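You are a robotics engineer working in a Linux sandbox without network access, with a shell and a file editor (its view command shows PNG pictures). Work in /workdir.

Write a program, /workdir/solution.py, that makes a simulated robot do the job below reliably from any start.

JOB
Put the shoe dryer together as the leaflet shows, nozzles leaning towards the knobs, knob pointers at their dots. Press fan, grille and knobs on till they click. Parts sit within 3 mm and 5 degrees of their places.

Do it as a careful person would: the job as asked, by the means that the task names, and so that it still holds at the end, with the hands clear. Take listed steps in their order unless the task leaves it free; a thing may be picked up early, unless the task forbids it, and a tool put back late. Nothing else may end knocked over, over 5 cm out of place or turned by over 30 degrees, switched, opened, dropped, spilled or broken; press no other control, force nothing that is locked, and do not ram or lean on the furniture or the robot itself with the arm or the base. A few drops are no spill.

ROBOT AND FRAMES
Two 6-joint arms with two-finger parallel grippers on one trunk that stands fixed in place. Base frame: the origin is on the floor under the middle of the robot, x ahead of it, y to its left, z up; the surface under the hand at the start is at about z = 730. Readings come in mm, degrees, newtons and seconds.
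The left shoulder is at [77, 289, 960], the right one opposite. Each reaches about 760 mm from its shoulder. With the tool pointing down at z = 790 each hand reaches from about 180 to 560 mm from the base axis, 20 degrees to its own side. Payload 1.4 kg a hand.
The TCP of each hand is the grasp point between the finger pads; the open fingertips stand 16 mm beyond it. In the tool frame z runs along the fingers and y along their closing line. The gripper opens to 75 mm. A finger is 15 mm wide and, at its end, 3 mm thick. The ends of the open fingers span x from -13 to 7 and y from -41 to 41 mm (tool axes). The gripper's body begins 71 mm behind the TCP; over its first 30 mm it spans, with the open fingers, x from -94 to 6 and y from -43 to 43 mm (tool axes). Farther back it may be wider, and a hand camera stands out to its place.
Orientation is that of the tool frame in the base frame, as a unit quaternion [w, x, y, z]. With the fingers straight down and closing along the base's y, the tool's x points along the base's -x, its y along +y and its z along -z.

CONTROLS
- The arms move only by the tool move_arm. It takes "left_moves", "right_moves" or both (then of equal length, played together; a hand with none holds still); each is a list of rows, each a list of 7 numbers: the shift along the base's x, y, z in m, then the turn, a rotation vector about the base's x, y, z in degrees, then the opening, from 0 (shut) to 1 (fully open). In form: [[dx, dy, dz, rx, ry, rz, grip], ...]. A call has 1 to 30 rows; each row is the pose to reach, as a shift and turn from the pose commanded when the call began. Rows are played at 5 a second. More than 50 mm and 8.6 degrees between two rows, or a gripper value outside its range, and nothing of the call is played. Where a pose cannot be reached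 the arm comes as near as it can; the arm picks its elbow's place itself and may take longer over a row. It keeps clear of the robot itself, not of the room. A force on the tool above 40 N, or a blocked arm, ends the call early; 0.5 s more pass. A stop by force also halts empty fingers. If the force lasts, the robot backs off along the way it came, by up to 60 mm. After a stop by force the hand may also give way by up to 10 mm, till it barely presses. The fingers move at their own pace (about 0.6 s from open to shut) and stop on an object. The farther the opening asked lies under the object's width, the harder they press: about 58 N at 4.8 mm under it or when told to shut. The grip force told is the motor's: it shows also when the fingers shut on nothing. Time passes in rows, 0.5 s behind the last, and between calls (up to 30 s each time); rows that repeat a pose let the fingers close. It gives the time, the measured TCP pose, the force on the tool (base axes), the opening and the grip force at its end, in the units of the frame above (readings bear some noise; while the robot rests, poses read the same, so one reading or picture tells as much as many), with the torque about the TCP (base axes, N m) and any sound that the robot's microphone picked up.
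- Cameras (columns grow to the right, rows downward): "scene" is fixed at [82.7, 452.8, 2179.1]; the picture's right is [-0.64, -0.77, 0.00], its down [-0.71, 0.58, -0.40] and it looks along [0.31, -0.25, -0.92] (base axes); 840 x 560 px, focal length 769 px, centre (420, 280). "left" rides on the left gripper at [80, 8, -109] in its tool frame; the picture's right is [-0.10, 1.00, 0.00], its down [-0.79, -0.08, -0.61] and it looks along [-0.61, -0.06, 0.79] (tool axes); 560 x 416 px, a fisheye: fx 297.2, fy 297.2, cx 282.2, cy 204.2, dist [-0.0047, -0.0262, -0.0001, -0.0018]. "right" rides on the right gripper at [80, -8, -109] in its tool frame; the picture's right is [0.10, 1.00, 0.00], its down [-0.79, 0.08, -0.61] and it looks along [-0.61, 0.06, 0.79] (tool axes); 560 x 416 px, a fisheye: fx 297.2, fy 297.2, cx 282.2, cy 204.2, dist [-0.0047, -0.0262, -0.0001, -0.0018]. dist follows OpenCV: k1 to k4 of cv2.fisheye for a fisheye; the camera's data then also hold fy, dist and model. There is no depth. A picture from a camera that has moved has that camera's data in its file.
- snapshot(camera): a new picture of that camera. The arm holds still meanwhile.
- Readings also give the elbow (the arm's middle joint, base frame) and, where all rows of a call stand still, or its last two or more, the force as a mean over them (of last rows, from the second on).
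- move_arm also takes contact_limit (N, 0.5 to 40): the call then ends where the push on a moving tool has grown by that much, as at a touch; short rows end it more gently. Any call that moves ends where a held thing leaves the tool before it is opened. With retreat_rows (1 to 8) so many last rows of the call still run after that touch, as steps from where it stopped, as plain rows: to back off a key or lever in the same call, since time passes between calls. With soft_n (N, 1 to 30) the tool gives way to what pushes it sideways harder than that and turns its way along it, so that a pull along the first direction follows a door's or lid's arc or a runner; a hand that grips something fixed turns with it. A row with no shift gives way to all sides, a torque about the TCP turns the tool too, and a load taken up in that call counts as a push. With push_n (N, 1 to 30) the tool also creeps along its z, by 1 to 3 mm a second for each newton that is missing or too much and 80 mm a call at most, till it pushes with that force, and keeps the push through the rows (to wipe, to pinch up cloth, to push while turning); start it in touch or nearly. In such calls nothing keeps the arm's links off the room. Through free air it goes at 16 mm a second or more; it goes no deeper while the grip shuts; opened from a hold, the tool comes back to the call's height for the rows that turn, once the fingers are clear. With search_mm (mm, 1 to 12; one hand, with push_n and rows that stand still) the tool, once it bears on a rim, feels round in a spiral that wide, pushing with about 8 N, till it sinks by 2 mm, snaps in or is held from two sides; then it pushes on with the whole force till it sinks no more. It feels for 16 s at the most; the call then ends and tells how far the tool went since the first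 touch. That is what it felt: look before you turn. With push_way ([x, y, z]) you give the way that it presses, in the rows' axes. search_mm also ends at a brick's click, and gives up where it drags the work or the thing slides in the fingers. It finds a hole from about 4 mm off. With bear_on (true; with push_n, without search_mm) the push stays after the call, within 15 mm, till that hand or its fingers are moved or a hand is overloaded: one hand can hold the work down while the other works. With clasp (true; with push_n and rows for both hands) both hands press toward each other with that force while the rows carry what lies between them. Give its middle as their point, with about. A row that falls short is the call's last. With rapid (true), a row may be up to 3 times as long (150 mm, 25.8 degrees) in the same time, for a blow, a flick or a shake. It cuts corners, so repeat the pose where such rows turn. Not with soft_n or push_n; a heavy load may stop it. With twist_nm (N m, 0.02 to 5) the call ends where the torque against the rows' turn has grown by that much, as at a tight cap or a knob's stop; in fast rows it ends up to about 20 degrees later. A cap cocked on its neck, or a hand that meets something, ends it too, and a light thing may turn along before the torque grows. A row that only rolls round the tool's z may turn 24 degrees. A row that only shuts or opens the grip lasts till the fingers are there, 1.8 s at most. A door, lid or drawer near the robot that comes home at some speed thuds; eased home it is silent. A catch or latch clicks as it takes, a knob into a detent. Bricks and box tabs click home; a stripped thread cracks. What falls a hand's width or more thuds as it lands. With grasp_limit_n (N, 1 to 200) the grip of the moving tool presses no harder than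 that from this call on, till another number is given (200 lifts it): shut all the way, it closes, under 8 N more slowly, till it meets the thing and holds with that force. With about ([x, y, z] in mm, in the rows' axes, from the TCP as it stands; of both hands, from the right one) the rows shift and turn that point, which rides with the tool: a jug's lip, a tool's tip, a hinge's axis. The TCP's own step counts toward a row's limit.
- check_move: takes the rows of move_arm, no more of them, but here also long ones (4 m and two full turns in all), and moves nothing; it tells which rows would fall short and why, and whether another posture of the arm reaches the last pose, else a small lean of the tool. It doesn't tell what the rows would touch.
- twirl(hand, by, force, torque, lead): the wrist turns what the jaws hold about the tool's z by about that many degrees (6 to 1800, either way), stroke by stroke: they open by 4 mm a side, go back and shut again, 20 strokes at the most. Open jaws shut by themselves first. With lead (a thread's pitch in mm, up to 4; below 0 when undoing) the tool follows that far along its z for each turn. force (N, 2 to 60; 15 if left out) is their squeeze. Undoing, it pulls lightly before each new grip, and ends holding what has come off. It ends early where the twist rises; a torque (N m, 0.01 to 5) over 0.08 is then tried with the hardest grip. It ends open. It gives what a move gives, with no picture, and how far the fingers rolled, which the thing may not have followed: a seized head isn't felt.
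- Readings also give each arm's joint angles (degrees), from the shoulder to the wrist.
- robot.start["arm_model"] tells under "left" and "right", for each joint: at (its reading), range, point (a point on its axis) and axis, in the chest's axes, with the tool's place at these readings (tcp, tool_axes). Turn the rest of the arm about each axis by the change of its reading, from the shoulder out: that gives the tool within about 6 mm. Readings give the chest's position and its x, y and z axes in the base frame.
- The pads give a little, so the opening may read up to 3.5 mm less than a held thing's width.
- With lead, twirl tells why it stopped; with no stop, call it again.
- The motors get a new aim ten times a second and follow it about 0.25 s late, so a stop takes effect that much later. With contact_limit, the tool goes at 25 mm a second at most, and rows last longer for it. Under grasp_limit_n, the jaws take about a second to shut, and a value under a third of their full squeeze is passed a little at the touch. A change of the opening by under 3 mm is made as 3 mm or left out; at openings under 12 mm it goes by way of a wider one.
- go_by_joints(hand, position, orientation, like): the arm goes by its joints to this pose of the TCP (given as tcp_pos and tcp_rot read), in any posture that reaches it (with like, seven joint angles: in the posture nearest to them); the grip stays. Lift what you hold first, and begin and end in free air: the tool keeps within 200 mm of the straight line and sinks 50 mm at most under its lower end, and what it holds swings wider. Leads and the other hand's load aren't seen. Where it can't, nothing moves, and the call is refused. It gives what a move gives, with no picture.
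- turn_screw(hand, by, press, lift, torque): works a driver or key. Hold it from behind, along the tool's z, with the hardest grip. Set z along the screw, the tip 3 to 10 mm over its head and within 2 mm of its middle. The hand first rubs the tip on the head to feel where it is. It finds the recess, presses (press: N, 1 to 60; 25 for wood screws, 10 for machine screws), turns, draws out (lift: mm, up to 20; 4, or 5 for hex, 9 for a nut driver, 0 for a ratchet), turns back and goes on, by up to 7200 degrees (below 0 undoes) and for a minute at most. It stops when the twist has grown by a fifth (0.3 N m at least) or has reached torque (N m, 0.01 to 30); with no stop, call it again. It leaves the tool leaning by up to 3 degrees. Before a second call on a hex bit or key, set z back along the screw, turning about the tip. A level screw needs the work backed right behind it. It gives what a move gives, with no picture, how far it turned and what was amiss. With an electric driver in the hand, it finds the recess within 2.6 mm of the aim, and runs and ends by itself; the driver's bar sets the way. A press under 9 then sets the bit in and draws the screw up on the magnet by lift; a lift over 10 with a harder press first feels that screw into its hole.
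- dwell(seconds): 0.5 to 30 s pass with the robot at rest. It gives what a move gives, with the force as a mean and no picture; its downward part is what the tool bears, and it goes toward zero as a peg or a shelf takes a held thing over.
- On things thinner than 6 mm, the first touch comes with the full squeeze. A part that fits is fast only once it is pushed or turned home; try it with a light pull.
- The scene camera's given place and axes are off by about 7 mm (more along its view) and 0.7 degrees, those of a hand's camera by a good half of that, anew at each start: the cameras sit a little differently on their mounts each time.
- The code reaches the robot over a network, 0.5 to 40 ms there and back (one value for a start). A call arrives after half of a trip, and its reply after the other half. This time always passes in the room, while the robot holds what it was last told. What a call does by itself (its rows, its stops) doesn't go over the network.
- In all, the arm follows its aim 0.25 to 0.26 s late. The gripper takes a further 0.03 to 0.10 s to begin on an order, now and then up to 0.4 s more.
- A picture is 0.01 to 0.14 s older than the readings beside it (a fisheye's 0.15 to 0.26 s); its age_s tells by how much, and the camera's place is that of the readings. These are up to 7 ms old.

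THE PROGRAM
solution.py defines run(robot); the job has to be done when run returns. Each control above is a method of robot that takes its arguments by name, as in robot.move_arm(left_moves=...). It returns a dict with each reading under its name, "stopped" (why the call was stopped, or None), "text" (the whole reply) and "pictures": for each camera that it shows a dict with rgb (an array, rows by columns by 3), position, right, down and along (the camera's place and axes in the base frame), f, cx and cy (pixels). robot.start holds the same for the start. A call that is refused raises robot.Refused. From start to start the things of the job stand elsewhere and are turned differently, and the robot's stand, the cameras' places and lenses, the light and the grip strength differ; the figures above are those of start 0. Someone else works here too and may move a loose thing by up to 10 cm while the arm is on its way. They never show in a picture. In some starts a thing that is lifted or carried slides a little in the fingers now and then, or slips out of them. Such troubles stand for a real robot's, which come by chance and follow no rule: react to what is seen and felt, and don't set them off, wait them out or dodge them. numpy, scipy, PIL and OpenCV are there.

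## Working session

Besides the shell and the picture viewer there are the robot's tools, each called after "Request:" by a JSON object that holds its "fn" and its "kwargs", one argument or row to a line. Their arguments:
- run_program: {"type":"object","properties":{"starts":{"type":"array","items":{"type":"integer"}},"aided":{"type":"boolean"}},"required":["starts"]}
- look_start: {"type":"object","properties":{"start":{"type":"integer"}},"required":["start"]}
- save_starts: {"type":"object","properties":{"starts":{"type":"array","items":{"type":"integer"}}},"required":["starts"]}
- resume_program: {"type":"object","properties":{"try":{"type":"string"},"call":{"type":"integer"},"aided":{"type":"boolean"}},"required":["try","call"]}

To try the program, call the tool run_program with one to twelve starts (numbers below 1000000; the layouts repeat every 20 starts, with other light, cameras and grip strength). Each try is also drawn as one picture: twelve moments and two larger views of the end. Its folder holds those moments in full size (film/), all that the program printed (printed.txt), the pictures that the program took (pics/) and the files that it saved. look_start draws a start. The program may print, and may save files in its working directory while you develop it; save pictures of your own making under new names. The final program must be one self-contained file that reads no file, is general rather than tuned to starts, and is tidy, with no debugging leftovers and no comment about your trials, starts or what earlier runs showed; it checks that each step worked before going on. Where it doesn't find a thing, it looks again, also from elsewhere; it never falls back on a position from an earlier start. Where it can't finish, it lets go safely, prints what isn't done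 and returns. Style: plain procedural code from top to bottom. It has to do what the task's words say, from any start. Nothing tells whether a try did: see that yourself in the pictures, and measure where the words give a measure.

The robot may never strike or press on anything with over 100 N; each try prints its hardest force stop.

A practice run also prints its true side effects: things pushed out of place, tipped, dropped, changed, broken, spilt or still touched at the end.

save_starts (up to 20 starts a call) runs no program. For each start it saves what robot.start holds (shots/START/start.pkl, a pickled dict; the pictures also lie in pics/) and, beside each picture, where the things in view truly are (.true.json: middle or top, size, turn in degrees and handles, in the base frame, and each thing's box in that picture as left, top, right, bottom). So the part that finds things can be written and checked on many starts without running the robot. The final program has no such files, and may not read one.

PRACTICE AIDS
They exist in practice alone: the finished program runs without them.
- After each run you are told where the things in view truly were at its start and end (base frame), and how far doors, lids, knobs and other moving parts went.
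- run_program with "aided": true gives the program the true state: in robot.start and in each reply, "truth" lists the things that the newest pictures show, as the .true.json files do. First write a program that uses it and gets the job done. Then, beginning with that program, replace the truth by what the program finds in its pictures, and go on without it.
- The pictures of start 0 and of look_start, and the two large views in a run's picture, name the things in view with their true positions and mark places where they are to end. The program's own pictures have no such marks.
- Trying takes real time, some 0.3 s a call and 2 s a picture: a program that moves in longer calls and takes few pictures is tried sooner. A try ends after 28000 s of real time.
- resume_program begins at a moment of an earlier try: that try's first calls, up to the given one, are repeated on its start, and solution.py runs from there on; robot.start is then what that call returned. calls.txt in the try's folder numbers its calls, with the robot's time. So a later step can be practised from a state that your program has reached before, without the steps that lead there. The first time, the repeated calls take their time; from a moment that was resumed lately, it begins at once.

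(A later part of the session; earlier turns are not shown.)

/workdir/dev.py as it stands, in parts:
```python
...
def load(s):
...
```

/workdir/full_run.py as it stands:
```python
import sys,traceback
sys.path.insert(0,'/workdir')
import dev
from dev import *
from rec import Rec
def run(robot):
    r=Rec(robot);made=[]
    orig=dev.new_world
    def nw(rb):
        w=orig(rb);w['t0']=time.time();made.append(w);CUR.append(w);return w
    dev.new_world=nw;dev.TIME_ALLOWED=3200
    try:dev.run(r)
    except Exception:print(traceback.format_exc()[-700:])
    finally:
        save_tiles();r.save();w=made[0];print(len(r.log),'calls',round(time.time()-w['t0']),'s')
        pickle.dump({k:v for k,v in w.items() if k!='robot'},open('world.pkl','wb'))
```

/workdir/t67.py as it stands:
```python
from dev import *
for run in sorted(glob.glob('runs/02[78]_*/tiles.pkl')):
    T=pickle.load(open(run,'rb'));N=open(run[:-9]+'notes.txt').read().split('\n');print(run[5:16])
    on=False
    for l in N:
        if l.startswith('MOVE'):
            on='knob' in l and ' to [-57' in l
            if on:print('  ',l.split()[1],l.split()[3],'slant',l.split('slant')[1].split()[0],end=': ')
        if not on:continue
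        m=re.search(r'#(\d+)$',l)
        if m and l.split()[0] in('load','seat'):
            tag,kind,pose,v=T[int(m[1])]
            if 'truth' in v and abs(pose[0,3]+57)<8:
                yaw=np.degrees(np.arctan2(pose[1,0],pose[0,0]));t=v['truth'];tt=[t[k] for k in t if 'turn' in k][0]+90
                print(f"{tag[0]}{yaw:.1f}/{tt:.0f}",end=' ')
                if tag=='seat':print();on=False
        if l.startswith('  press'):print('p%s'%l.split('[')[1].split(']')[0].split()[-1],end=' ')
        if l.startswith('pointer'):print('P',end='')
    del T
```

```bash
cd /workdir; cat src/m10_handling.py src/m11_job.py
```

```text
# ---------------------------------------------------------------- taking and putting

HOVER = 4
FEELING_FORCE = 4
ENTERED = 2.6
ASTRAY = 9
SLIDING_FORCE = 4


def load_pose(arm):
    return tool_now(arm) @ arm['in hand']


def still_held(world, arm):
    """Whether the fingers still have their part; if not, it is looked for below them."""
    if arm['held'] is not None and arm['width'] < 5:
        part, arm['held'] = arm['held'], None
        note('LOST', None, part['kind'], None, load_pose(arm)[:3, 3])  # DBG
        forget(world, part)
        straight(world, arm, shift(z=30) @ tool_now(arm))
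        look_for_missing(world, load_pose(arm)[:3, 3])
    return arm['held'] is not None


def let_go(world, arm, move):
    """Loosen the fingers, so that the part comes to rest between them, then open them and draw the hand back."""
    for opening in (arm['width'] + 6, max(move['room'], arm['width'] + 12)):
        set_opening(world, arm, opening)
    arm['held'] = None
    straight(world, arm, tool_now(arm) @ shift(z=-move['back']), 8)


def play_in_grip(move):
    """How far a part may sit off the planned grasp: more if it is taken askew, or if it rocks on a nozzle's bend."""
    rocking = (move['part']['kind'] == 'nozzle') * (1 if abs(move['grasp'][Y, Y]) < 0.5 else 0.2)
    return HOLDING + np.maximum(TWISTING * min(move['skew'], 20) / 20, ROCKING * rocking)


def take(world, move):
    """Pick a part up. True if it is in the fingers."""
    arm, part, grasp = move['arm'], move['part'], move['grasp']
    use_arm(world, arm)
    set_opening(world, arm, move['gape'])
    tool = part['pose'] @ grasp @ move['skewing']
    if travel(world, arm, joints_for(arm, tool @ shift(z=-move['back']))):
        if not check_part(world, arm, part):
            return False
        tool = part['pose'] @ grasp @ move['skewing']
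        if straight(world, arm, tool @ shift(z=-9), 9) and settle(world, arm, tool, -tool[:3, Z], 0.8):
            x, _, z, _, pitch, _ = gap(PAD, inv(tool_now(arm)) @ tool @ PAD)
            set_opening(world, arm, 0)
            note('shut', None, part['kind'], None, arm['width'], move['width'], [x, z, pitch], arm['force'])  # DBG
            if -6.5 < arm['width'] - move['width'] < 5:
                arm['held'], arm['in hand'] = part, PAD @ shift(x, 0, z) @ rot(Y, pitch) @ inv(PAD) @ inv(grasp)
                arm['play'], arm['before slip'] = play_in_grip(move), []
                straight(world, arm, shift(z=lift_from(part['pose'])) @ tool, 6)
                if still_held(world, arm):
                    check_load(world, arm)
                return arm['held'] is part
            part.setdefault('bad grasps', []).append(grasp)
        set_opening(world, arm, move['gape'])
        straight(world, arm, tool @ shift(z=-move['back']))
    note('MISSED', None, part['kind'], None)  # DBG
    part.setdefault('missed by ' + arm['name'], []).append(tool)
    find_again(world, part)
    return False


def slide(world, move):
    """Press a fingertip on a part and draw it along the ground."""
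    arm, part, step = move['arm'], move['part'], move['step']
    note('SLIDE', None, part['kind'], None, arm['name'], middle_of(part), step, move['tool'][:3, Z], len(getattr(world['robot'], 'log', [])))  # DBG
    use_arm(world, arm)
    set_opening(world, arm, 0)
    before, part['slides'] = middle_of(part), part.get('slides', 0) + 1
    if not travel(world, arm, joints_for(arm, shift(z=LIFT) @ move['tool'])) or not check_part(world, arm, part):
        return
    tool = shift(*middle_of(part) - before) @ move['tool']
    if straight(world, arm, shift(z=4) @ tool, 6):
        shares = np.concatenate([np.zeros(5), np.linspace(0, 1, int(norm(step) / 4) + 2), np.ones(2)])
        tools = shift(*np.outer(shares, step).T) @ tool
        forces = SLIDING_FORCE * (np.outer(shares > 0, 0.5 * unit(step)) - np.outer(np.minimum(np.arange(len(shares)) / 4, 1), UP))
        path = [joints + leaning(arm, joints, force, at[:3, 3]) for joints, force, at in zip(joints_near(arm, tools), forces, tools)]
        if all(play(world, arm, path[first:first + 30], first > 0) for first in range(0, len(path), 30)):
            part['pose'] = shift(*step) @ part['pose']
        note('slid', None, part['kind'], None, gap(tools[-1], tool_now(arm)), arm['force'])  # DBG
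    straight(world, arm, shift(z=LIFT) @ tool_now(arm), 6)
    find_again(world, part)


def bear(world, arm, pose, force, heading=(0, 0, 0), rows=4):
    """Send the held part to a pose, leaning so that it bears there with this force (N).

    heading: the way that it is to move, against which the joints' friction is made up for.
    """
    tool = pose @ inv(arm['in hand'])
    joints = joints_near(arm, tool)
    ahead = np.clip((joints_near(arm, shift(*np.multiply(4, heading)) @ tool) - joints) / 0.3, -1, 1)
    aim = joints + leaning(arm, joints, force, pose[:3, 3]) + SLACK * ahead
    return play(world, arm, np.linspace(arm['aim'], aim, rows + 1)[1:], True) and arm['width'] > 5


def ease_off(world, arm):
    bear(world, arm, load_pose(arm), 0 * UP)


def has_sunk(depths):
    return depths[-1] > np.median(depths[:max(len(depths) // 3, 1)]) + ENTERED


def feel_in(world, arm, spot, strokes):
    """Slide and twist the held part to and fro on the rim till it sinks, and follow it down. Gives its depths."""
    rim, centre, drag = spot['pose'][Z, 3] + spot['depth'], np.zeros(3), 0.3 * FEELING_FORCE
    depths, end, idle = [rim - load_pose(arm)[Z, 3]], np.zeros(3), 0
    most_twist = 0 if spot['clicks'] else np.clip(joint_room(arm, tool_now(arm)) - 1, 0, 4.5)
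    while depths[-1] < spot['depth'] - 1.8 and len(depths) < strokes + 9:
        sunk = has_sunk(depths)
        if idle > (strokes if abs(depths[0]) < ENTERED and not sunk else 4):
            break
        angle = np.radians(204 * len(depths) + 7 * strokes)
        way = np.array([np.cos(angle), np.sin(angle), 0])
        follows = not idle and (sunk or depths[-1] > ENTERED)
        twist = (-1) ** len(depths) * np.clip(0.5 * len(depths) - 1.5, 0, most_twist)
        twist = np.clip(gap(spot['pose'], load_pose(arm))[5], -most_twist, most_twist) if sunk or follows else twist
        height = max(spot['depth'] - (depths[-1] + 6 if sunk or follows else depths[0] + 1), -1)
        aim = shift(*centre[:2], height) @ nudge(spot['pose'], [0, 0, 0, 0, 0, twist])
        if follows:
            going = bear(world, arm, aim, -FEELING_FORCE * UP, -UP, 3)
        else:
            radius = 1.5 if sunk else min(2.05 + 0.15 * len(depths), 4.2)
            going = bear(world, arm, shift(*radius * way) @ aim, drag * way - FEELING_FORCE * UP, way, 5)
            last, end = end, gap(spot['pose'], load_pose(arm))[:3] * [1, 1, 0]
            if idle and not sunk:
                centre = np.clip(centre - 0.15 * (last + end), -3.5, 3.5)
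                drag = np.clip(drag + 0.08 * (radius - (end - last) @ way / 2), 0, 0.5 * FEELING_FORCE)
        depths.append(rim - load_pose(arm)[Z, 3])
        note('  stroke', None, len(depths), None, depths[-1], gap(spot['pose'], load_pose(arm))[[0, 1, 3, 4, 5]], arm['force'], drag, centre[:2])  # DBG
        idle = 0 if has_sunk(depths) and depths[-1] > max(depths[:-1]) + 0.8 else idle + 1
        if not going or norm(end) > ASTRAY:
            break
    return depths


def hover(world, arm, spot):
    """Hold the part just above a place, going by pictures of both. False if that can't be done as it is held."""
    solids = around(obstacles(world, arm, [arm['held']]), spot['pose'][:3, 3])
    for _ in range(2):
        if not check_load(world, arm) and spot['depth']:
            return False
        end = spot['pose'] @ inv(arm['in hand'])
        tool = shift(z=spot['depth'] + spot['neck'] + HOVER) @ end
        away, stations = gap(tool_now(arm), tool), np.array([tool, end])
        if (norm(away[3:]) > 25 or joint_room(arm, stations).min() < 0
                or arm_clearance(arm, joints_for(arm, stations), gripper_spheres(arm['width']), solids).min() < -4):
            note('NO ROOM', None, arm['held']['kind'], None, away, joint_room(arm, stations))  # DBG
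            return False
        if (norm(away) > 12 and not straight(world, arm, shift(z=6) @ tool, 6)) or not settle(world, arm, tool):
            return False
    return True


def correct_depth(arm, higher):
    """The held part was felt to be so much higher than thought: shift it along the line of sight, as no picture can."""
    sight = unit(carry(arm['in hand'], SHAPES[arm['held']['kind']]['middle']) - arm['mount'][:3, 3])
    rise = (tool_now(arm)[:3, :3] @ sight)[Z]
    note('correct', None, arm['held']['kind'], None, higher, rise)  # DBG
    if abs(rise) > 0.5:
        arm['in hand'] = shift(*sight * higher / rise) @ arm['in hand']


def insert(world, arm, spot):
    """Get the held part into its hole or onto its shaft. True if it went in."""
    for strokes in (10, 16, 17, 18, 19):
        if not hover(world, arm, spot):
            return False
        on_rim = shift(z=spot['depth'] - 1) @ spot['pose']
        bear(world, arm, on_rim, 0 * UP, -UP, 3 + spot['neck'] // 3)
        bear(world, arm, on_rim, -FEELING_FORCE * UP, -UP, 3)
        note('landed', None, arm['held']['kind'], None, gap(on_rim, load_pose(arm)), arm['force'])  # DBG
        if load_pose(arm)[Z, 3] > on_rim[Z, 3] - 4:
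            look(world, arm)
            note('loaded', None, arm['held']['kind'], None, gap(on_rim, load_pose(arm)))  # DBG
        depths = feel_in(world, arm, spot, strokes)
        beside = norm(gap(spot['pose'], load_pose(arm))[:2]) > ASTRAY or depths[-1] > spot['depth'] + 7
        if arm['width'] > 5 and not beside and (has_sunk(depths) or depths[-1] > max(spot['depth'] - 3, 3.5)):
            return True
        ease_off(world, arm)
        if arm['width'] < 5 or not straight(world, arm, shift(z=12 + spot['neck'] + max(depths[-1], 0)) @ tool_now(arm), 4):
            return False
        if not beside and not -1.5 < np.median(depths) < 4:
            correct_depth(arm, np.clip(np.median(depths), -6, 6))
    return False


def set_pointer(world, arm, spot):
    """Turn the knob on its shaft till the pointer shows at its dot. True if it does."""
    for _ in range(5):
        check_load(world, arm)
        error = gap(spot['pose'], load_pose(arm))[5]
        note('pointer', None, arm['held']['kind'], None, error, arm['held']['pointer seen'])  # DBG
        if arm['held']['pointer seen'] and abs(error) < 1.5:
            return True
        bear(world, arm, spot['pose'] @ rot(Z, -0.3 * np.sign(error)), -2 * UP, rows=3 + int(abs(error) / 5))
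    return False


def pressing_force(arm, spot, newtons):
    """A downward force, slanted just enough that the wrist's joints don't yield so far as to count as blocked."""
    joints = joints_near(arm, spot['pose'] @ inv(arm['in hand']))
    wrist = np.transpose([leaning(arm, joints, way, spot['pose'][:3, 3])[3:5] for way in np.eye(3)])
    yielding = -newtons * wrist[:, Z]
    sideways = np.linalg.lstsq(wrist[:, :2], np.clip(yielding, -9, 9) - yielding, rcond=None)[0]
    return np.append(sideways * min(0.33 * newtons / (norm(sideways) + 1e-9), 1), -newtons)


def press_home(world, arm, spot):
    """Press the held part down, harder and harder, till it clicks. True if it did."""
    for hardest in (26, 29, 31):
        for force in range(8, 41, 3):
            if 'snap' in world['heard'] or arm['force'][Z] > hardest - 1.5 or load_pose(arm)[Z, 3] < spot['pose'][Z, 3] - 12:
                break
            going = bear(world, arm, spot['pose'], pressing_force(arm, spot, force), -UP, 3)
            note('  press', None, force, None, gap(spot['pose'], load_pose(arm)), arm['force'], world['heard'])  # DBG
            if not going:
                break
        bear(world, arm, spot['pose'], 0 * UP, rows=8)
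        if 'snap' in world['heard']:
            return True
        grip_anew(world, arm, spot)
        if arm['held']['kind'].endswith('knob') and not set_pointer(world, arm, spot):
            break
    return False


def grip_anew(world, arm, spot):
    """Loosen the fingers, so that the part rights itself in its place, and grip it there."""
    ease_off(world, arm)
    set_opening(world, arm, arm['width'] + 9)
    settle(world, arm, shift(z=1) @ spot['pose'] @ inv(arm['in hand']), within=0.8)
    set_opening(world, arm, 0)


def put(world, move):
    """Bring the held part to its place and let it go there. False if it is still in the fingers, or lost."""
    arm, part, spot = move['arm'], move['part'], move['to']
    above = shift(z=max(lift_from(spot['pose']), spot['depth'] + 18)) @ spot['pose'] @ inv(arm['in hand'])
    if joint_room(arm, above) < 0 or not travel(world, arm, joints_for(arm, above)):
        return False
    world['heard'] = []
    if spot['depth']:
        done = insert(world, arm, spot)
        if done and spot['clicks']:
            if load_pose(arm)[Z, 3] > spot['pose'][Z, 3] + 3.5:
                grip_anew(world, arm, spot)
            done = (not part['kind'].endswith('knob') or set_pointer(world, arm, spot)) and press_home(world, arm, spot)
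    else:
        done = hover(world, arm, spot) and bear(world, arm, shift(z=-1) @ spot['pose'], -1.5 * UP, -UP)
    if not done:
        straight(world, arm, above, 6)
        return False
    ease_off(world, arm)
    let_go(world, arm, move)
    part.update(pose=spot['rest'], information=spread(3, 3))
    return True
# ---------------------------------------------------------------- the job

EASY = 3.5
TIME_ALLOWED = 6000


def spare_parts(world, kind=None):
    return [part for part in world['parts'] if 'home' not in part and kind in (None, part['kind'])]


def first_of(moves):
    return next((move for move in moves if move is not None), None)


def carry_out(world, move):
    """Slide a part, or take it and put it down again: at its goal or, where that fails, at a spare place.

    After any trouble, the base is looked at too.
    """
    if 'step' in move:
        return slide(world, move)
    note('MOVE', None, move['part']['kind'], None, move['arm']['name'], middle_of(move['part']), move['part']['pose'][Z, Z], 'to', move['to']['pose'][:3, 3], move['to']['pose'][Z, Z], 'skew', move['skew'], 'slant', move['slant'], len(move['chain']), len(getattr(world['robot'], 'log', [])), time.time() - world['t0'])  # DBG
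    if not (take(world, move) and deliver(world, move)):
        check_base(world)


def deliver(world, move):
    """Put the held part down, by another move if this one fails, and see how it lies. True if all went as planned."""
    arm, part, goal = move['arm'], move['part'], move['goal']
    for attempt in range(4):
        if put(world, move):
            views = [look(world, arm)]
            if not move['last']:
                part['detours'] = part.get('detours', 0) + 1
                find_again(world, part, views)
                return attempt == 0
            seated = check_seat(world, part, move['to'], views)
            if seated or goal['clicks']:
                part['home'] = goal['part'] = move['to']
            return seated and attempt == 0
        note('NOT PUT', None, part['kind'], None)  # DBG
        if not still_held(world, arm):
            return False
        if move['last']:
            goal.setdefault('missed by ' + arm['name'], []).append(move['last grasp'])
        aside = not check_load(world, arm) or world['time'] > TIME_ALLOWED
        move = plan_moves(world, part, goal, True, aside)[1] or move
    put_back(world, arm, move)
    return False


def put_back(world, arm, move):
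    """Lower the held part onto a free spot of the board, as it is held, and let it go there."""
    part = arm['held']
    solids = obstacles(world, arm, [part])
    spots = [place(shift(*spot['pose'][:2, 3]) @ rot(Z, yaw) @ set_down(part['kind'], frame(part['pose'][:3, :3], 0)))
             for spot in spare_places('grille', solids, world['random']) for yaw in range(-90, 91, 30)]
    tools = np.array([spot['pose'] for spot in spots]) @ inv(arm['in hand'])
    room = np.minimum(joint_room(arm, tools), joint_room(arm, shift(z=LIFT) @ tools))
    room[room > 0] = np.minimum(room[room > 0], arm_clearance(arm, joints_for(arm, tools[room > 0]), load_spheres(arm), solids) + 9)
    if not any(put(world, dict(move, to=spots[k])) for k in np.argsort(-room)[:4] if still_held(world, arm)):
        let_go(world, arm, move)
    find_again(world, part)


def next_move(world, kind, places):
    """The first move towards the first of the places, with the parts shared out among them in the easiest way."""
    parts = spare_parts(world, kind)
    plans = [[plan_moves(world, part, goal, False) for part in parts] for goal in places[:len(parts)]]
    chosen = linear_sum_assignment([[min(cost, 2 * EASY) for cost, _ in row] for row in plans])[1][0]
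    cost, move = plans[0][chosen]
    for part in parts[chosen:] + parts[:chosen]:
        if cost < EASY or (move is not None and part is not parts[chosen]):
            break
        cost, move = min([(cost, move), plan_moves(world, part, places[0], True)], key=lambda plan: plan[0])
    note('plan', None, kind, None, cost, [c for c, _ in plans[0]])  # DBG
    return move


def clearing_move(world, kind, goal):
    """A move that gets another part out of the way of one of this kind; None if there is none."""
    goals = {kind: places[-1] for kind, places in world['steps']}
    for part in spare_parts(world, kind):
        near = sorted(spare_parts(world), key=lambda other: norm(middle_of(other) - middle_of(part)))[1:4]
        near = [other for other in near if norm(middle_of(other) - middle_of(part)) < 160]
        keep_free = [solid(*middle_of(part)[:2], 130, 130, TABLE, 0, 130)]
        for without in [[other] for other in near] + [near] * (len(near) > 1):
            if plan_moves(world, part, goal, True, without=without)[1] is not None:
                for other in without:
                    move = plan_moves(world, other, goals[other['kind']], True, True, keep_free)[1]
                    if move is not None:
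                        return move
    return None


def early_move(world, part, goal, built, gone):
    """A move for a part that would be hard to take once these solids are built and those parts gone; else None."""
    if cost_to_take(world, part, part['pose'], SKEWS[:1], built, gone) < 1.5:
        return None
    now, later = cost_to_take(world, part, part['pose'], SKEWS), cost_to_take(world, part, part['pose'], SKEWS, built, gone)
    move = plan_moves(world, part, goal, True, True, built)[1] if later > now + 0.7 else None
    return safer(world, move) or (plan_slide(world, part, goal) if later == np.inf else None)


def fetch_early(world, steps):
    """Move to spare places those parts that the growing dryer would bar the way to."""
    built, gone = [], []
    for kind, places in steps:
        built += [body for goal in places[:-1] for body in moved(goal['pose'], SHAPES[kind]['solids'])]
        for _ in range(3 * len(places)):
            move = first_of(early_move(world, part, places[-1], built, gone) for part in spare_parts(world, kind))
            if move is None or world['time'] > TIME_ALLOWED:
                break
            note('early', None, kind, None, middle_of(move['part']))  # DBG
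            carry_out(world, move)
        built += moved(places[-1]['pose'], SHAPES[kind]['solids'])
        gone += spare_parts(world, kind)


def fill_places(world, kind, places):
    """Fit parts of a kind into the places, one after the other. True if all are filled."""
    for _ in range(10 * len(places)):
        empty = [goal for goal in places if 'part' not in goal]
        if not empty or world['time'] > TIME_ALLOWED:
            break
        if not spare_parts(world, kind):
            look_for_missing(world)
        if not spare_parts(world, kind):
            break
        move = (safer(world, next_move(world, kind, empty))
                or first_of(plan_slide(world, part, empty[0]) for part in spare_parts(world, kind))
                or clearing_move(world, kind, empty[0]))
        if move is None:
            note('NO PLAN', None, kind, None)  # DBG
            for part in spare_parts(world, kind):
                find_again(world, part)
            if 'looked again' in empty[0]:
                break
            empty[0]['looked again'] = True
        else:
            carry_out(world, move)
    return all('part' in goal for goal in places)


def assemble(world):
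    """Go through the leaflet's steps; gives the kinds of parts that are not fitted."""
    steps = world['steps']
    for k, (kind, places) in enumerate(steps):
        if k == 0 or kind == 'long duct':
            fetch_early(world, steps[k:])
        if not fill_places(world, kind, places):
            return [kind for kind, _ in steps[k:]]
    return []


def run(robot):
    world = new_world(robot)
    left_out = assemble(world) if survey(world) else list(SHAPES)
    for arm in world['arms']:
        park(world, arm)
    print('Not fitted: ' + ', '.join(left_out) if left_out else 'The shoe dryer is put together.')
```

```bash
cd /workdir; cat dev.py stub.py; cat rec.py | head -120
```

```text
"""load src modules into one namespace for offline work"""
import glob,sys,pickle,time,json
import numpy as np
np.set_printoptions(precision=2,suppress=True,linewidth=170)
for _f in sorted(glob.glob('/workdir/src/m*.py')):
    exec(compile(open(_f).read(),_f,'exec'))
def mont(ims,cols,out,scale=1,labels=None):
    ims=[cv2.resize(i,None,fx=scale,fy=scale,interpolation=cv2.INTER_CUBIC if scale>1 else cv2.INTER_AREA) if scale!=1 else i.copy() for i in ims]
    H=max(i.shape[0] for i in ims);W=max(i.shape[1] for i in ims)
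    rows=(len(ims)+cols-1)//cols;M=np.zeros((rows*H,cols*W,3),np.uint8)
    for k,i in enumerate(ims):
        y,x=k//cols*H,k%cols*W;M[y:y+i.shape[0],x:x+i.shape[1]]=i
        if labels is not None: cv2.putText(M,str(labels[k]),(x+4,y+14),0,0.45,(0,255,255),1)
    cv2.imwrite(out,M)
def bgr(v):return np.ascontiguousarray(np.clip(v['rgb'],0,255).astype(np.uint8)[...,::-1])
SURVEYS={int(f.split('start')[1].split('/')[0]):f for f in sorted(glob.glob('/workdir/runs/008_*/log.pkl')+glob.glob('/workdir/runs/010_*/log.pkl')+glob.glob('/workdir/runs/*/survey.pkl'))}
def load(s):
    d=pickle.load(open(SURVEYS[s],'rb'))
    for v in d['views']:v['rgb']=v['rgb'].astype(np.float32);v['open']=v['open'].astype(np.float32)
    for a in d['arms']:
        set_calibration(a,a['calibration']);a['drift']=np.eye(4);a['aim']=a['joints'];a['tcp seen']=[]
        a['sightings']=[q if len(q)==3 else (solve_joints(a['side'],links(a['side'],q[0])[-1]@q[1]),q[2],q[3]) for q in a['sightings']]
    o=np.mean([inv(a['stand'])[:3,3] for a in d['arms']],0);d['origin']=np.array([round((o[0]-399)/50)*50+399,round((o[1]+59)/50)*50-59,799.])
    T={}
    for f in glob.glob(f'/workdir/shots/{s%20}/pics/*.true.json'):
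        for t in json.load(open(f))['things']:T[tuple(t['centre'])]=dict(t,c=np.array(t['centre'])-d['origin'])
    d['truth']=list(T.values());return d
HC=np.array([[90,120,140],[255,255,255],[190,170,190],[30,30,30],[200,200,0],[0,200,0],[0,255,255],[0,130,255],[0,0,230],[255,60,0]],np.uint8)
def hueim(v):return HC[v['hues']]*(v['open'][...,None]>0)
def prep(d):
    for v in d['views']:v['arm']=0 if any(np.allclose(v['joints'],q[0],atol=1) for q in d['arms'][0]['sightings']) else 1 if any(np.allclose(v['joints'],q[0],atol=1) for q in d['arms'][1]['sightings']) else int(np.argmin([norm(gap(tool_pose(a,v['joints'])@a['mount'],v['pose'])) for a in d['arms']]))
    for k,a in enumerate(d['arms']):
        c=np.median(np.vstack([board_colours(v) for v in d['views'] if v['arm']==k]),0);a['tint']=c/c[1]
    for v in d['views']:label_hues(v,d['arms'][v['arm']]['tint'],[])
    d['leaflet']=find_leaflet(d['views'],np.random.default_rng(0))
    for v in d['views']:label_hues(v,d['arms'][v['arm']]['tint'],d['leaflet'])
    return d
TN={'fan grille':'grille','charcoal cartridge':'cartridge','dryer nozzle':'nozzle'}
def bbox_centre(kind,pose):
    P=SHAPES[kind]['edges'][:,:3];return carry(pose,(P.min(0)+P.max(0))/2)
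def tilt_of(pose):return np.degrees(np.arccos(np.clip(pose[2,2],-1,1)))
def tile(v,kind,pose,size=130,screens=[]):
    sh=SHAPES[kind];P=edge_evidence(v,sh,pose,2,screens);uv=project(v,P[0]);al=project(v,carry(pose,sh['inside']))
    c=(al.max(0)+al.min(0))/2;w=int(min((al.max(0)-al.min(0)).max(),300)*.65)+5
    t=cv2.resize(cv2.getRectSubPix(bgr(v),(2*w,2*w),(float(np.clip(c[0],0,559)),float(np.clip(c[1],0,415)))),(size,size),interpolation=cv2.INTER_CUBIC)
    for u,ok in zip((uv-np.clip(c,0,[559,415]))*size/(2*w)+size/2-.5,P[3]):cv2.circle(t,(int(round(u[0])),int(round(u[1]))),0,(255,0,255) if ok else (0,255,255),-1)
    return t
def tile2(v,kind,pose,size=260,screens=[],reach=2):
    sh=SHAPES[kind];P=edge_evidence(v,sh,pose,reach,screens);uv=project(v,P[0]);al=project(v,carry(pose,sh['inside']))
    c=np.clip((al.max(0)+al.min(0))/2,0,[559,415]);w=int(min((al.max(0)-al.min(0)).max(),300)*.65)+5
    t=cv2.resize(cv2.getRectSubPix(bgr(v),(2*w,2*w),(float(c[0]),float(c[1]))),(size,size),interpolation=cv2.INTER_CUBIC)
    if len(uv):
        n=unit((project(v,P[0]+0.05*unit(P[2]))-uv))
        for u,u2,ok in zip((uv-c)*size/(2*w)+size/2-.5,(uv+n*P[1][:,None]-c)*size/(2*w)+size/2-.5,P[3]):
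            if ok:cv2.line(t,tuple(np.round(u).astype(int)),tuple(np.round(u2).astype(int)),(255,0,255),1)
            cv2.circle(t,tuple(np.round(u).astype(int)),0,(0,0,255) if ok else (0,255,255),-1)
    return t
def world_after_survey(robot,s):
    d=prep(load(s));F,leaf=pickle.load(open(f'/workdir/tmp/found{s}.pkl','rb'))
    w={'robot':robot,'arms':d['arms'],'parts':[],'unseen':[],'leaflet':leaf,'heard':[],'random':np.random.default_rng(0),'t0':time.time(),'time':0,'steps':leaflet_steps()}
    for k in SHAPES:w['parts']+=[dict(f) for f in F if f['kind']==k][:COUNTS.get(k,1)]
    if robot is not None:note_readings(w,robot.start)
    for a in w['arms']:a['aim']=a['joints']
    return w,d
LOG=[];TILES=[];CUR=[]
def fmt(x):
    if isinstance(x,(list,tuple,np.ndarray)) and len(x) and not isinstance(x[0],str):return '['+' '.join('%.1f'%v for v in np.ravel(x))+']'
    return '%.2f'%x if isinstance(x,(float,np.floating)) else str(x)
def note(tag,view,kind,pose,*rest):
    line=f"{tag} {fmt(kind)} "+' '.join(fmt(r) for r in rest)
    if view is not None:
        if CUR and getattr(CUR[0]['robot'],'truth',None):
            o=np.mean([inv(a['stand'])[:3,3] for a in CUR[0]['arms']],0);o=np.array([round((o[0]-399)/50)*50+399,round((o[1]+59)/50)*50-59,799.])
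            c=bbox_centre(kind,pose);T=[dict(t,c=np.array(t['centre'])-o) for t in CUR[0]['robot'].truth if TN.get(t['name'],t['name'])==kind]
            if T:
                t=min(T,key=lambda t:norm(t['c']-c));view['truth']=t;line+=f" ERR{fmt(c-t['c'])} tilt {tilt_of(pose):.0f}/{t['tilt']}"
        line+=f' #{len(TILES)}';TILES.append((tag,kind,pose,{k:(v.round().astype(np.uint8) if k in('rgb','open') else v) for k,v in view.items() if k not in('light','pale','arm')}))
    with open('notes.txt','a') as f:f.write(line+'\n')
def save_tiles():pickle.dump(TILES,open('tiles.pkl','wb'))
def full_view(v):return dict(v,rgb=v['rgb'].astype(np.float32),open=v['open'].astype(np.float32))
def truth_of(robot,origin,name,near):
    robot.snapshot(camera='scene')
import sys;sys.path.insert(0,"/workdir")
from full_run import run
"""dev: recording proxy for the robot"""
import pickle,time,cv2,numpy as np
class Rec:
    def __init__(s,robot):
        s.truth=None;s.t0=time.time();s.r=robot;s.start=robot.start;s.Refused=robot.Refused;s.log=[('start',{},robot.start)]
    def __getattr__(s,n):
        f=getattr(s.r,n)
        def g(**kw):
            if time.time()-s.t0>3300:raise RuntimeError('dev real-time cap')
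            r=f(**kw)
            if n=='snapshot':t=r.get('truth');s.truth=t['things'] if isinstance(t,dict) else t
            s.log.append((n,kw,{k:v for k,v in r.items() if k!='pictures'}));return r
        return g
    def save(s,**extra):pickle.dump(dict(log=s.log,**extra),open('log.pkl','wb'))
```

```bash
cd /workdir; cat > /tmp/k.py <<'E'
import pickle
T=pickle.load(open('runs/028_start51/tiles.pkl','rb'))
for tag,kind,pose,v in T:
    if 'knob' in kind and 'truth' in v: print(tag,v['truth']);break
E
python3 /tmp/k.py; cat full_run.py; grep -n "knob" runs/028_start51/notes.txt | head -50
```

```text
check {'name': 'heat knob', 'centre': [258.0, 60.0, 750.0], 'size': [26.0, 26.0, 18.0], 'yaw': 119.0, 'tilt': 0, 'foot_top_z': [741.0, 758.0], 'c': array([-191.,   69.,  -49.])}
import sys,traceback
sys.path.insert(0,'/workdir')
import dev
from dev import *
from rec import Rec
def run(robot):
    r=Rec(robot);made=[]
    orig=dev.new_world
    def nw(rb):
        w=orig(rb);w['t0']=time.time();made.append(w);CUR.append(w);return w
    dev.new_world=nw;dev.TIME_ALLOWED=3200
    try:dev.run(r)
    except Exception:print(traceback.format_exc()[-700:])
    finally:
        save_tiles();r.save();w=made[0];print(len(r.log),'calls',round(time.time()-w['t0']),'s')
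        pickle.dump({k:v for k,v in w.items() if k!='robot'},open('world.pkl','wb'))
3:found timer knob [-159.5 -15.5 -49.8] 1.00 1.27
4:found heat knob [-191.3 69.7 -50.0] 1.00 1.19
113:plan heat knob 2.26 [2.3]
114:MOVE heat knob left [-191.3 69.7 -50.0] 1.00 to [-57.0 32.0 0.5] 1.00 skew 0.00 slant 10.00 1 302 387.61
115:check heat knob [0.2 0.3 0.2 0.7 -1.9 -0.2] 0.48 0.69 ERR[-0.1 0.4 -0.5] tilt 1/0 #30
116:shut heat knob 23.70 24.51 [0.7 0.0 0.3] [-0.2 0.0 0.3]
117:load heat knob [0.4 0.3 0.3 -0.0 -0.0 -0.0] 0.44 0.60  True ERR[-0.1 0.2 -1.1] tilt 1/0 #31
119:load heat knob [-0.1 -0.1 -0.0 -0.0 -0.0 -0.0] 0.46 0.60  True ERR[-0.3 -0.1 -0.5] tilt 1/1 #32
120:load heat knob [-0.1 -0.0 0.0 -0.0 -0.0 -0.0] 0.45 0.59  True ERR[0.5 0.0 -0.6] tilt 0/1 #33
121:landed heat knob [1.1 2.7 -7.0 0.5 0.0 0.1] [1.2 -1.5 0.0]
122:load heat knob [0.1 -0.1 0.1 -0.0 -0.0 -0.0] 0.50 0.65  True ERR[0.2 0.7 -0.9] tilt 0/1 #34
123:pointer heat knob 0.00 True
128:seat heat knob [-0.1 -0.0 -0.1 0.0 0.0 0.0] 0.29 0.51 rivals [6.0 5.8 5.9] ERR[-0.1 -0.0 0.2] tilt 0/0 #35
129:seat heat knob [-0.0 0.1 -1.1 -0.1 0.1 0.0] 0.52 0.87 rivals [2.7 2.3] ERR[-0.0 0.2 -0.8] tilt 0/0 #36
130:plan timer knob 2.12 [2.1]
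131:MOVE timer knob right [-159.5 -15.5 -49.8] 1.00 to [-57.0 -32.0 0.5] 1.00 skew 0.00 slant 10.00 1 342 422.47
132:check timer knob [0.2 -0.1 -0.3 0.2 0.0 -0.1] 0.51 0.74 ERR[0.4 -0.1 -0.8] tilt 0/0 #37
133:shut timer knob 24.30 24.49 [0.4 0.5 0.4] [0.6 0.2 1.5]
134:load timer knob [-0.2 -0.4 0.1 0.0 -0.0 -0.0] 0.45 0.61  True ERR[0.5 0.7 -1.1] tilt 2/1 #38
136:load timer knob [-0.1 -0.2 0.0 -0.0 -0.0 0.0] 0.50 0.67  True ERR[0.4 0.6 -0.8] tilt 1/1 #39
137:load timer knob [0.0 0.1 -0.0 -0.0 -0.0 0.0] 0.50 0.65  True ERR[0.2 -0.1 -1.1] tilt 1/1 #40
138:landed timer knob [1.4 -1.8 -6.8 -0.1 -0.2 -0.1] [0.5 1.0 1.4]
139:load timer knob [0.0 0.0 0.1 0.0 -0.0 -0.0] 0.51 0.69  True ERR[0.9 -0.2 -0.8] tilt 0/1 #41
140:pointer timer knob 0.26 True
145:seat timer knob [-0.1 -0.1 -0.8 -0.0 0.1 -0.0] 0.39 0.59 rivals [1.4 6.7 1.8] ERR[-0.1 -0.1 -0.5] tilt 0/0 #42
146:seat timer knob [0.1 0.0 -1.3 -0.0 -0.1 0.0] 0.52 0.88 rivals [2.1] ERR[0.1 0.0 -1.0] tilt 0/0 #43
```

```bash
cd /workdir; sed -i "s/tt=\[t\[k\] for k in t if 'turn' in k\]\[0\]+90/tt=t['yaw']+90/" t67.py; python3 t67.py; sed -n 113,130p runs/028_start51/notes.txt
```

```text
027_start41
   heat left slant 0.00: l0.0/0 l0.0/0 l0.1/0 Pp0.0 s0.0/0 
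   timer left slant 10.00: l-0.5/-2 l0.1/-1 l0.1/-1 Pp0.1 p0.3 p-0.0 p-0.0 s0.0/-1 
027_start42
   heat left slant 10.00: l0.7/2 l-0.1/2 l-0.2/2 Pp-0.1 s0.0/2 
   timer right slant 10.00: l0.2/-1 l-0.2/-1 l0.1/0 Pp0.0 p-0.1 p0.1 p0.1 s0.0/0 
027_start43
   heat left slant 10.00: l0.0/0 l0.3/0 l-0.0/0 Pp-0.0 p0.1 p-0.0 p0.1 s0.0/-1 
   timer right slant 10.00: l-0.3/1 l-0.1/0 l0.1/-1 Pp-0.1 p0.1 p0.3 s0.0/0 
027_start48
   heat right slant 0.00:    heat left slant 10.00: l-0.3/2 l-0.0/3 l-0.1/3 Pp-0.1 p-0.1 p-0.0 s0.0/3 
   timer right slant 10.00: l0.5/0 l-0.1/-2 l0.2/-2 Pp0.1 p0.2 p0.0 p0.1 s-0.0/-2 
027_start49
   heat left slant 10.00: l-0.5/-1 l0.1/0 l0.0/0 Pp-0.2 p-0.2 p-0.3 p-0.0 s0.0/1 
   timer left slant 10.00: l0.1/1 l0.2/1 l0.0/2 Pp-0.1 p-0.1 p0.0 p0.0 s0.0/1 
028_start51
   heat left slant 10.00: l-0.1/0 l0.0/0 l-0.1/0 Pp-0.5 p-0.4 p-0.4 p-0.6 s0.0/-2 
   timer right slant 10.00: l-0.1/-3 l0.2/-3 l0.1/-3 Pp0.2 p0.2 p0.3 p0.3 s-0.0/-4 
028_start53
   heat right slant 10.00: l0.5/-2 l-0.2/-3 l0.4/-2 Pp0.3 p0.3 p0.3 p0.7 s0.0/-3 
   timer left slant 10.00: l0.1/0 l-0.1/0 l-0.1/0 Pp0.1 p-0.0 p-0.1 p-0.1 s0.0/-2 
028_start54
   heat left slant 10.00: l0.7/3 l-0.2/2 l0.0/2 Pp0.1 p0.1 p0.1 p0.1 s0.0/2 
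   timer left slant 10.00: l-0.9/0 l0.1/0 l-0.0/0 Pp-0.3 p0.1 p-0.1 s0.0/0 
028_start56
   heat left slant 10.00: l-0.7/-1 l0.1/0 l0.0/-1 Pp0.1 p-0.0 p-0.1 p-0.1 s0.0/-2 
   timer right slant 30.00: l0.0/-2 l0.3/1 l-0.2/1 Pp-0.5 p-0.4 p-0.3 s0.0/2 
plan heat knob 2.26 [2.3]
MOVE heat knob left [-191.3 69.7 -50.0] 1.00 to [-57.0 32.0 0.5] 1.00 skew 0.00 slant 10.00 1 302 387.61
check heat knob [0.2 0.3 0.2 0.7 -1.9 -0.2] 0.48 0.69 ERR[-0.1 0.4 -0.5] tilt 1/0 #30
shut heat knob 23.70 24.51 [0.7 0.0 0.3] [-0.2 0.0 0.3]
load heat knob [0.4 0.3 0.3 -0.0 -0.0 -0.0] 0.44 0.60  True ERR[-0.1 0.2 -1.1] tilt 1/0 #31
route 4 42.37 [-193.0 69.0 -10.0] [-124.0 -23.0 75.0] [11.0 75.0 63.0] [-55.0 35.0 55.0]
load heat knob [-0.1 -0.1 -0.0 -0.0 -0.0 -0.0] 0.46 0.60  True ERR[-0.3 -0.1 -0.5] tilt 1/1 #32
load heat knob [-0.1 -0.0 0.0 -0.0 -0.0 -0.0] 0.45 0.59  True ERR[0.5 0.0 -0.6] tilt 0/1 #33
landed heat knob [1.1 2.7 -7.0 0.5 0.0 0.1] [1.2 -1.5 0.0]
load heat knob [0.1 -0.1 0.1 -0.0 -0.0 -0.0] 0.50 0.65  True ERR[0.2 0.7 -0.9] tilt 0/1 #34
pointer heat knob 0.00 True
  press 8 [0.7 1.2 -1.1 0.2 -0.1 -0.5] [1.3 -0.2 11.7] []
  press 11 [0.0 1.3 -1.7 0.3 0.1 -0.4] [-0.5 0.7 10.5] []
  press 14 [0.3 1.5 -2.2 0.2 -0.2 -0.4] [-1.2 0.1 14.9] []
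  press 17 [-0.1 1.0 -3.2 0.0 -0.5 -0.6] [2.6 -1.3 16.2] ['snap']
seat heat knob [-0.1 -0.0 -0.1 0.0 0.0 0.0] 0.29 0.51 rivals [6.0 5.8 5.9] ERR[-0.1 -0.0 0.2] tilt 0/0 #35
seat heat knob [-0.0 0.1 -1.1 -0.1 0.1 0.0] 0.52 0.87 rivals [2.7 2.3] ERR[-0.0 0.2 -0.8] tilt 0/0 #36
plan timer knob 2.12 [2.1]
```

```bash
cd /workdir; grep -n "pointer" src/*.py | grep -v m10; sed -n '/^def check_load/,/^def check_seat/p' src/m09_finding.py
```

```text
src/m07_seeing.py:217:    return {'kind': kind, 'pose': pose, 'information': information, 'fit': fit, 'quality': quality, 'pointer seen': False}
src/m07_seeing.py:237:def pointer_turn(views, kind, pose):
src/m07_seeing.py:238:    """By how much the white pointer on a knob is turned from the pose's x axis; None if no view shows it."""
src/m07_seeing.py:279:    """Turn a part's pose to agree with its pointer or its vents."""
src/m07_seeing.py:282:    turn = pointer_turn(views, part['kind'], part['pose']) if part['kind'].endswith('knob') else None
src/m07_seeing.py:284:        small = abs(turn) < 6 and part.get('pointer seen')
src/m07_seeing.py:285:        part['pose'], part['pointer seen'] = part['pose'] @ rot(Z, trust * turn if small else turn), True
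src/m08_planning.py:241:    """For each arm and grasp: the cost of fitting the part with it; more if it failed before or hides a pointer."""
def check_load(world, arm):
    """Look at the part in the fingers and refine how it is held, allowing for a slip, or for one that only seemed so.

    False if the part isn't made out.
    """
    view, part = look(world, arm), arm['held']
    tool = view['pose'] @ inv(arm['mount'])
    best = best_of([match_load(world, arm, view, hold, False) for hold in [arm['in hand']] + arm['before slip']])
    swings = range(-120, 121, 20) if best['fit'] < 0.14 and not is_over_base(part, 30) else [0]
    slipped = [match_load(world, arm, view, PAD @ rot(Y, turn) @ inv(PAD) @ arm['in hand'], True) for turn in swings]
    slipped = best_of([dict(finding, quality=finding['quality'] - 0.08 * (turn != 0)) for finding, turn in zip(slipped, swings)])
    if slipped['quality'] > max(1.2 * best['quality'] + 0.1, 0.3):
        best, arm['before slip'] = slipped, arm['before slip'] or [arm['in hand']]
    view['load'] = tool, arm['in hand'], solids_near(screens_of(world, part), tool[:3, 3], 260), arm['play']  # DBG
    note('load', view, part['kind'], best['pose'], gap(arm['in hand'], inv(tool) @ best['pose']), best['fit'], best['quality'], 'SLIPPED' * (best is slipped), view['anchored'])  # DBG
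    if best['fit'] > 0.15:
        part['pose'] = best['pose']
        arm['in hand'] = inv(tool) @ (read_marks([view], part, 0.5) if part['kind'].endswith('knob') else part)['pose']
    return best['fit'] > 0.11


def is_off(part, pose, mm=2.5, degrees=4):
    """Whether the part is away from this pose, but for turns that leave it the same."""
    error = gap(pose @ shift(*SHAPES[part['kind']]['middle']), part['pose'] @ shift(*SHAPES[part['kind']]['middle']))
    period = SHAPES[part['kind']]['period']
    ahead = inv(pose) @ part['pose']
    twist = (np.degrees(np.arctan2(ahead[Y, X], ahead[X, X])) + period / 2) % period - period / 2
    return norm(error[:3]) > mm or max(angle_between(ahead[:3, Z], UP), abs(twist)) > degrees


def check_seat(world, part, goal, views):
```

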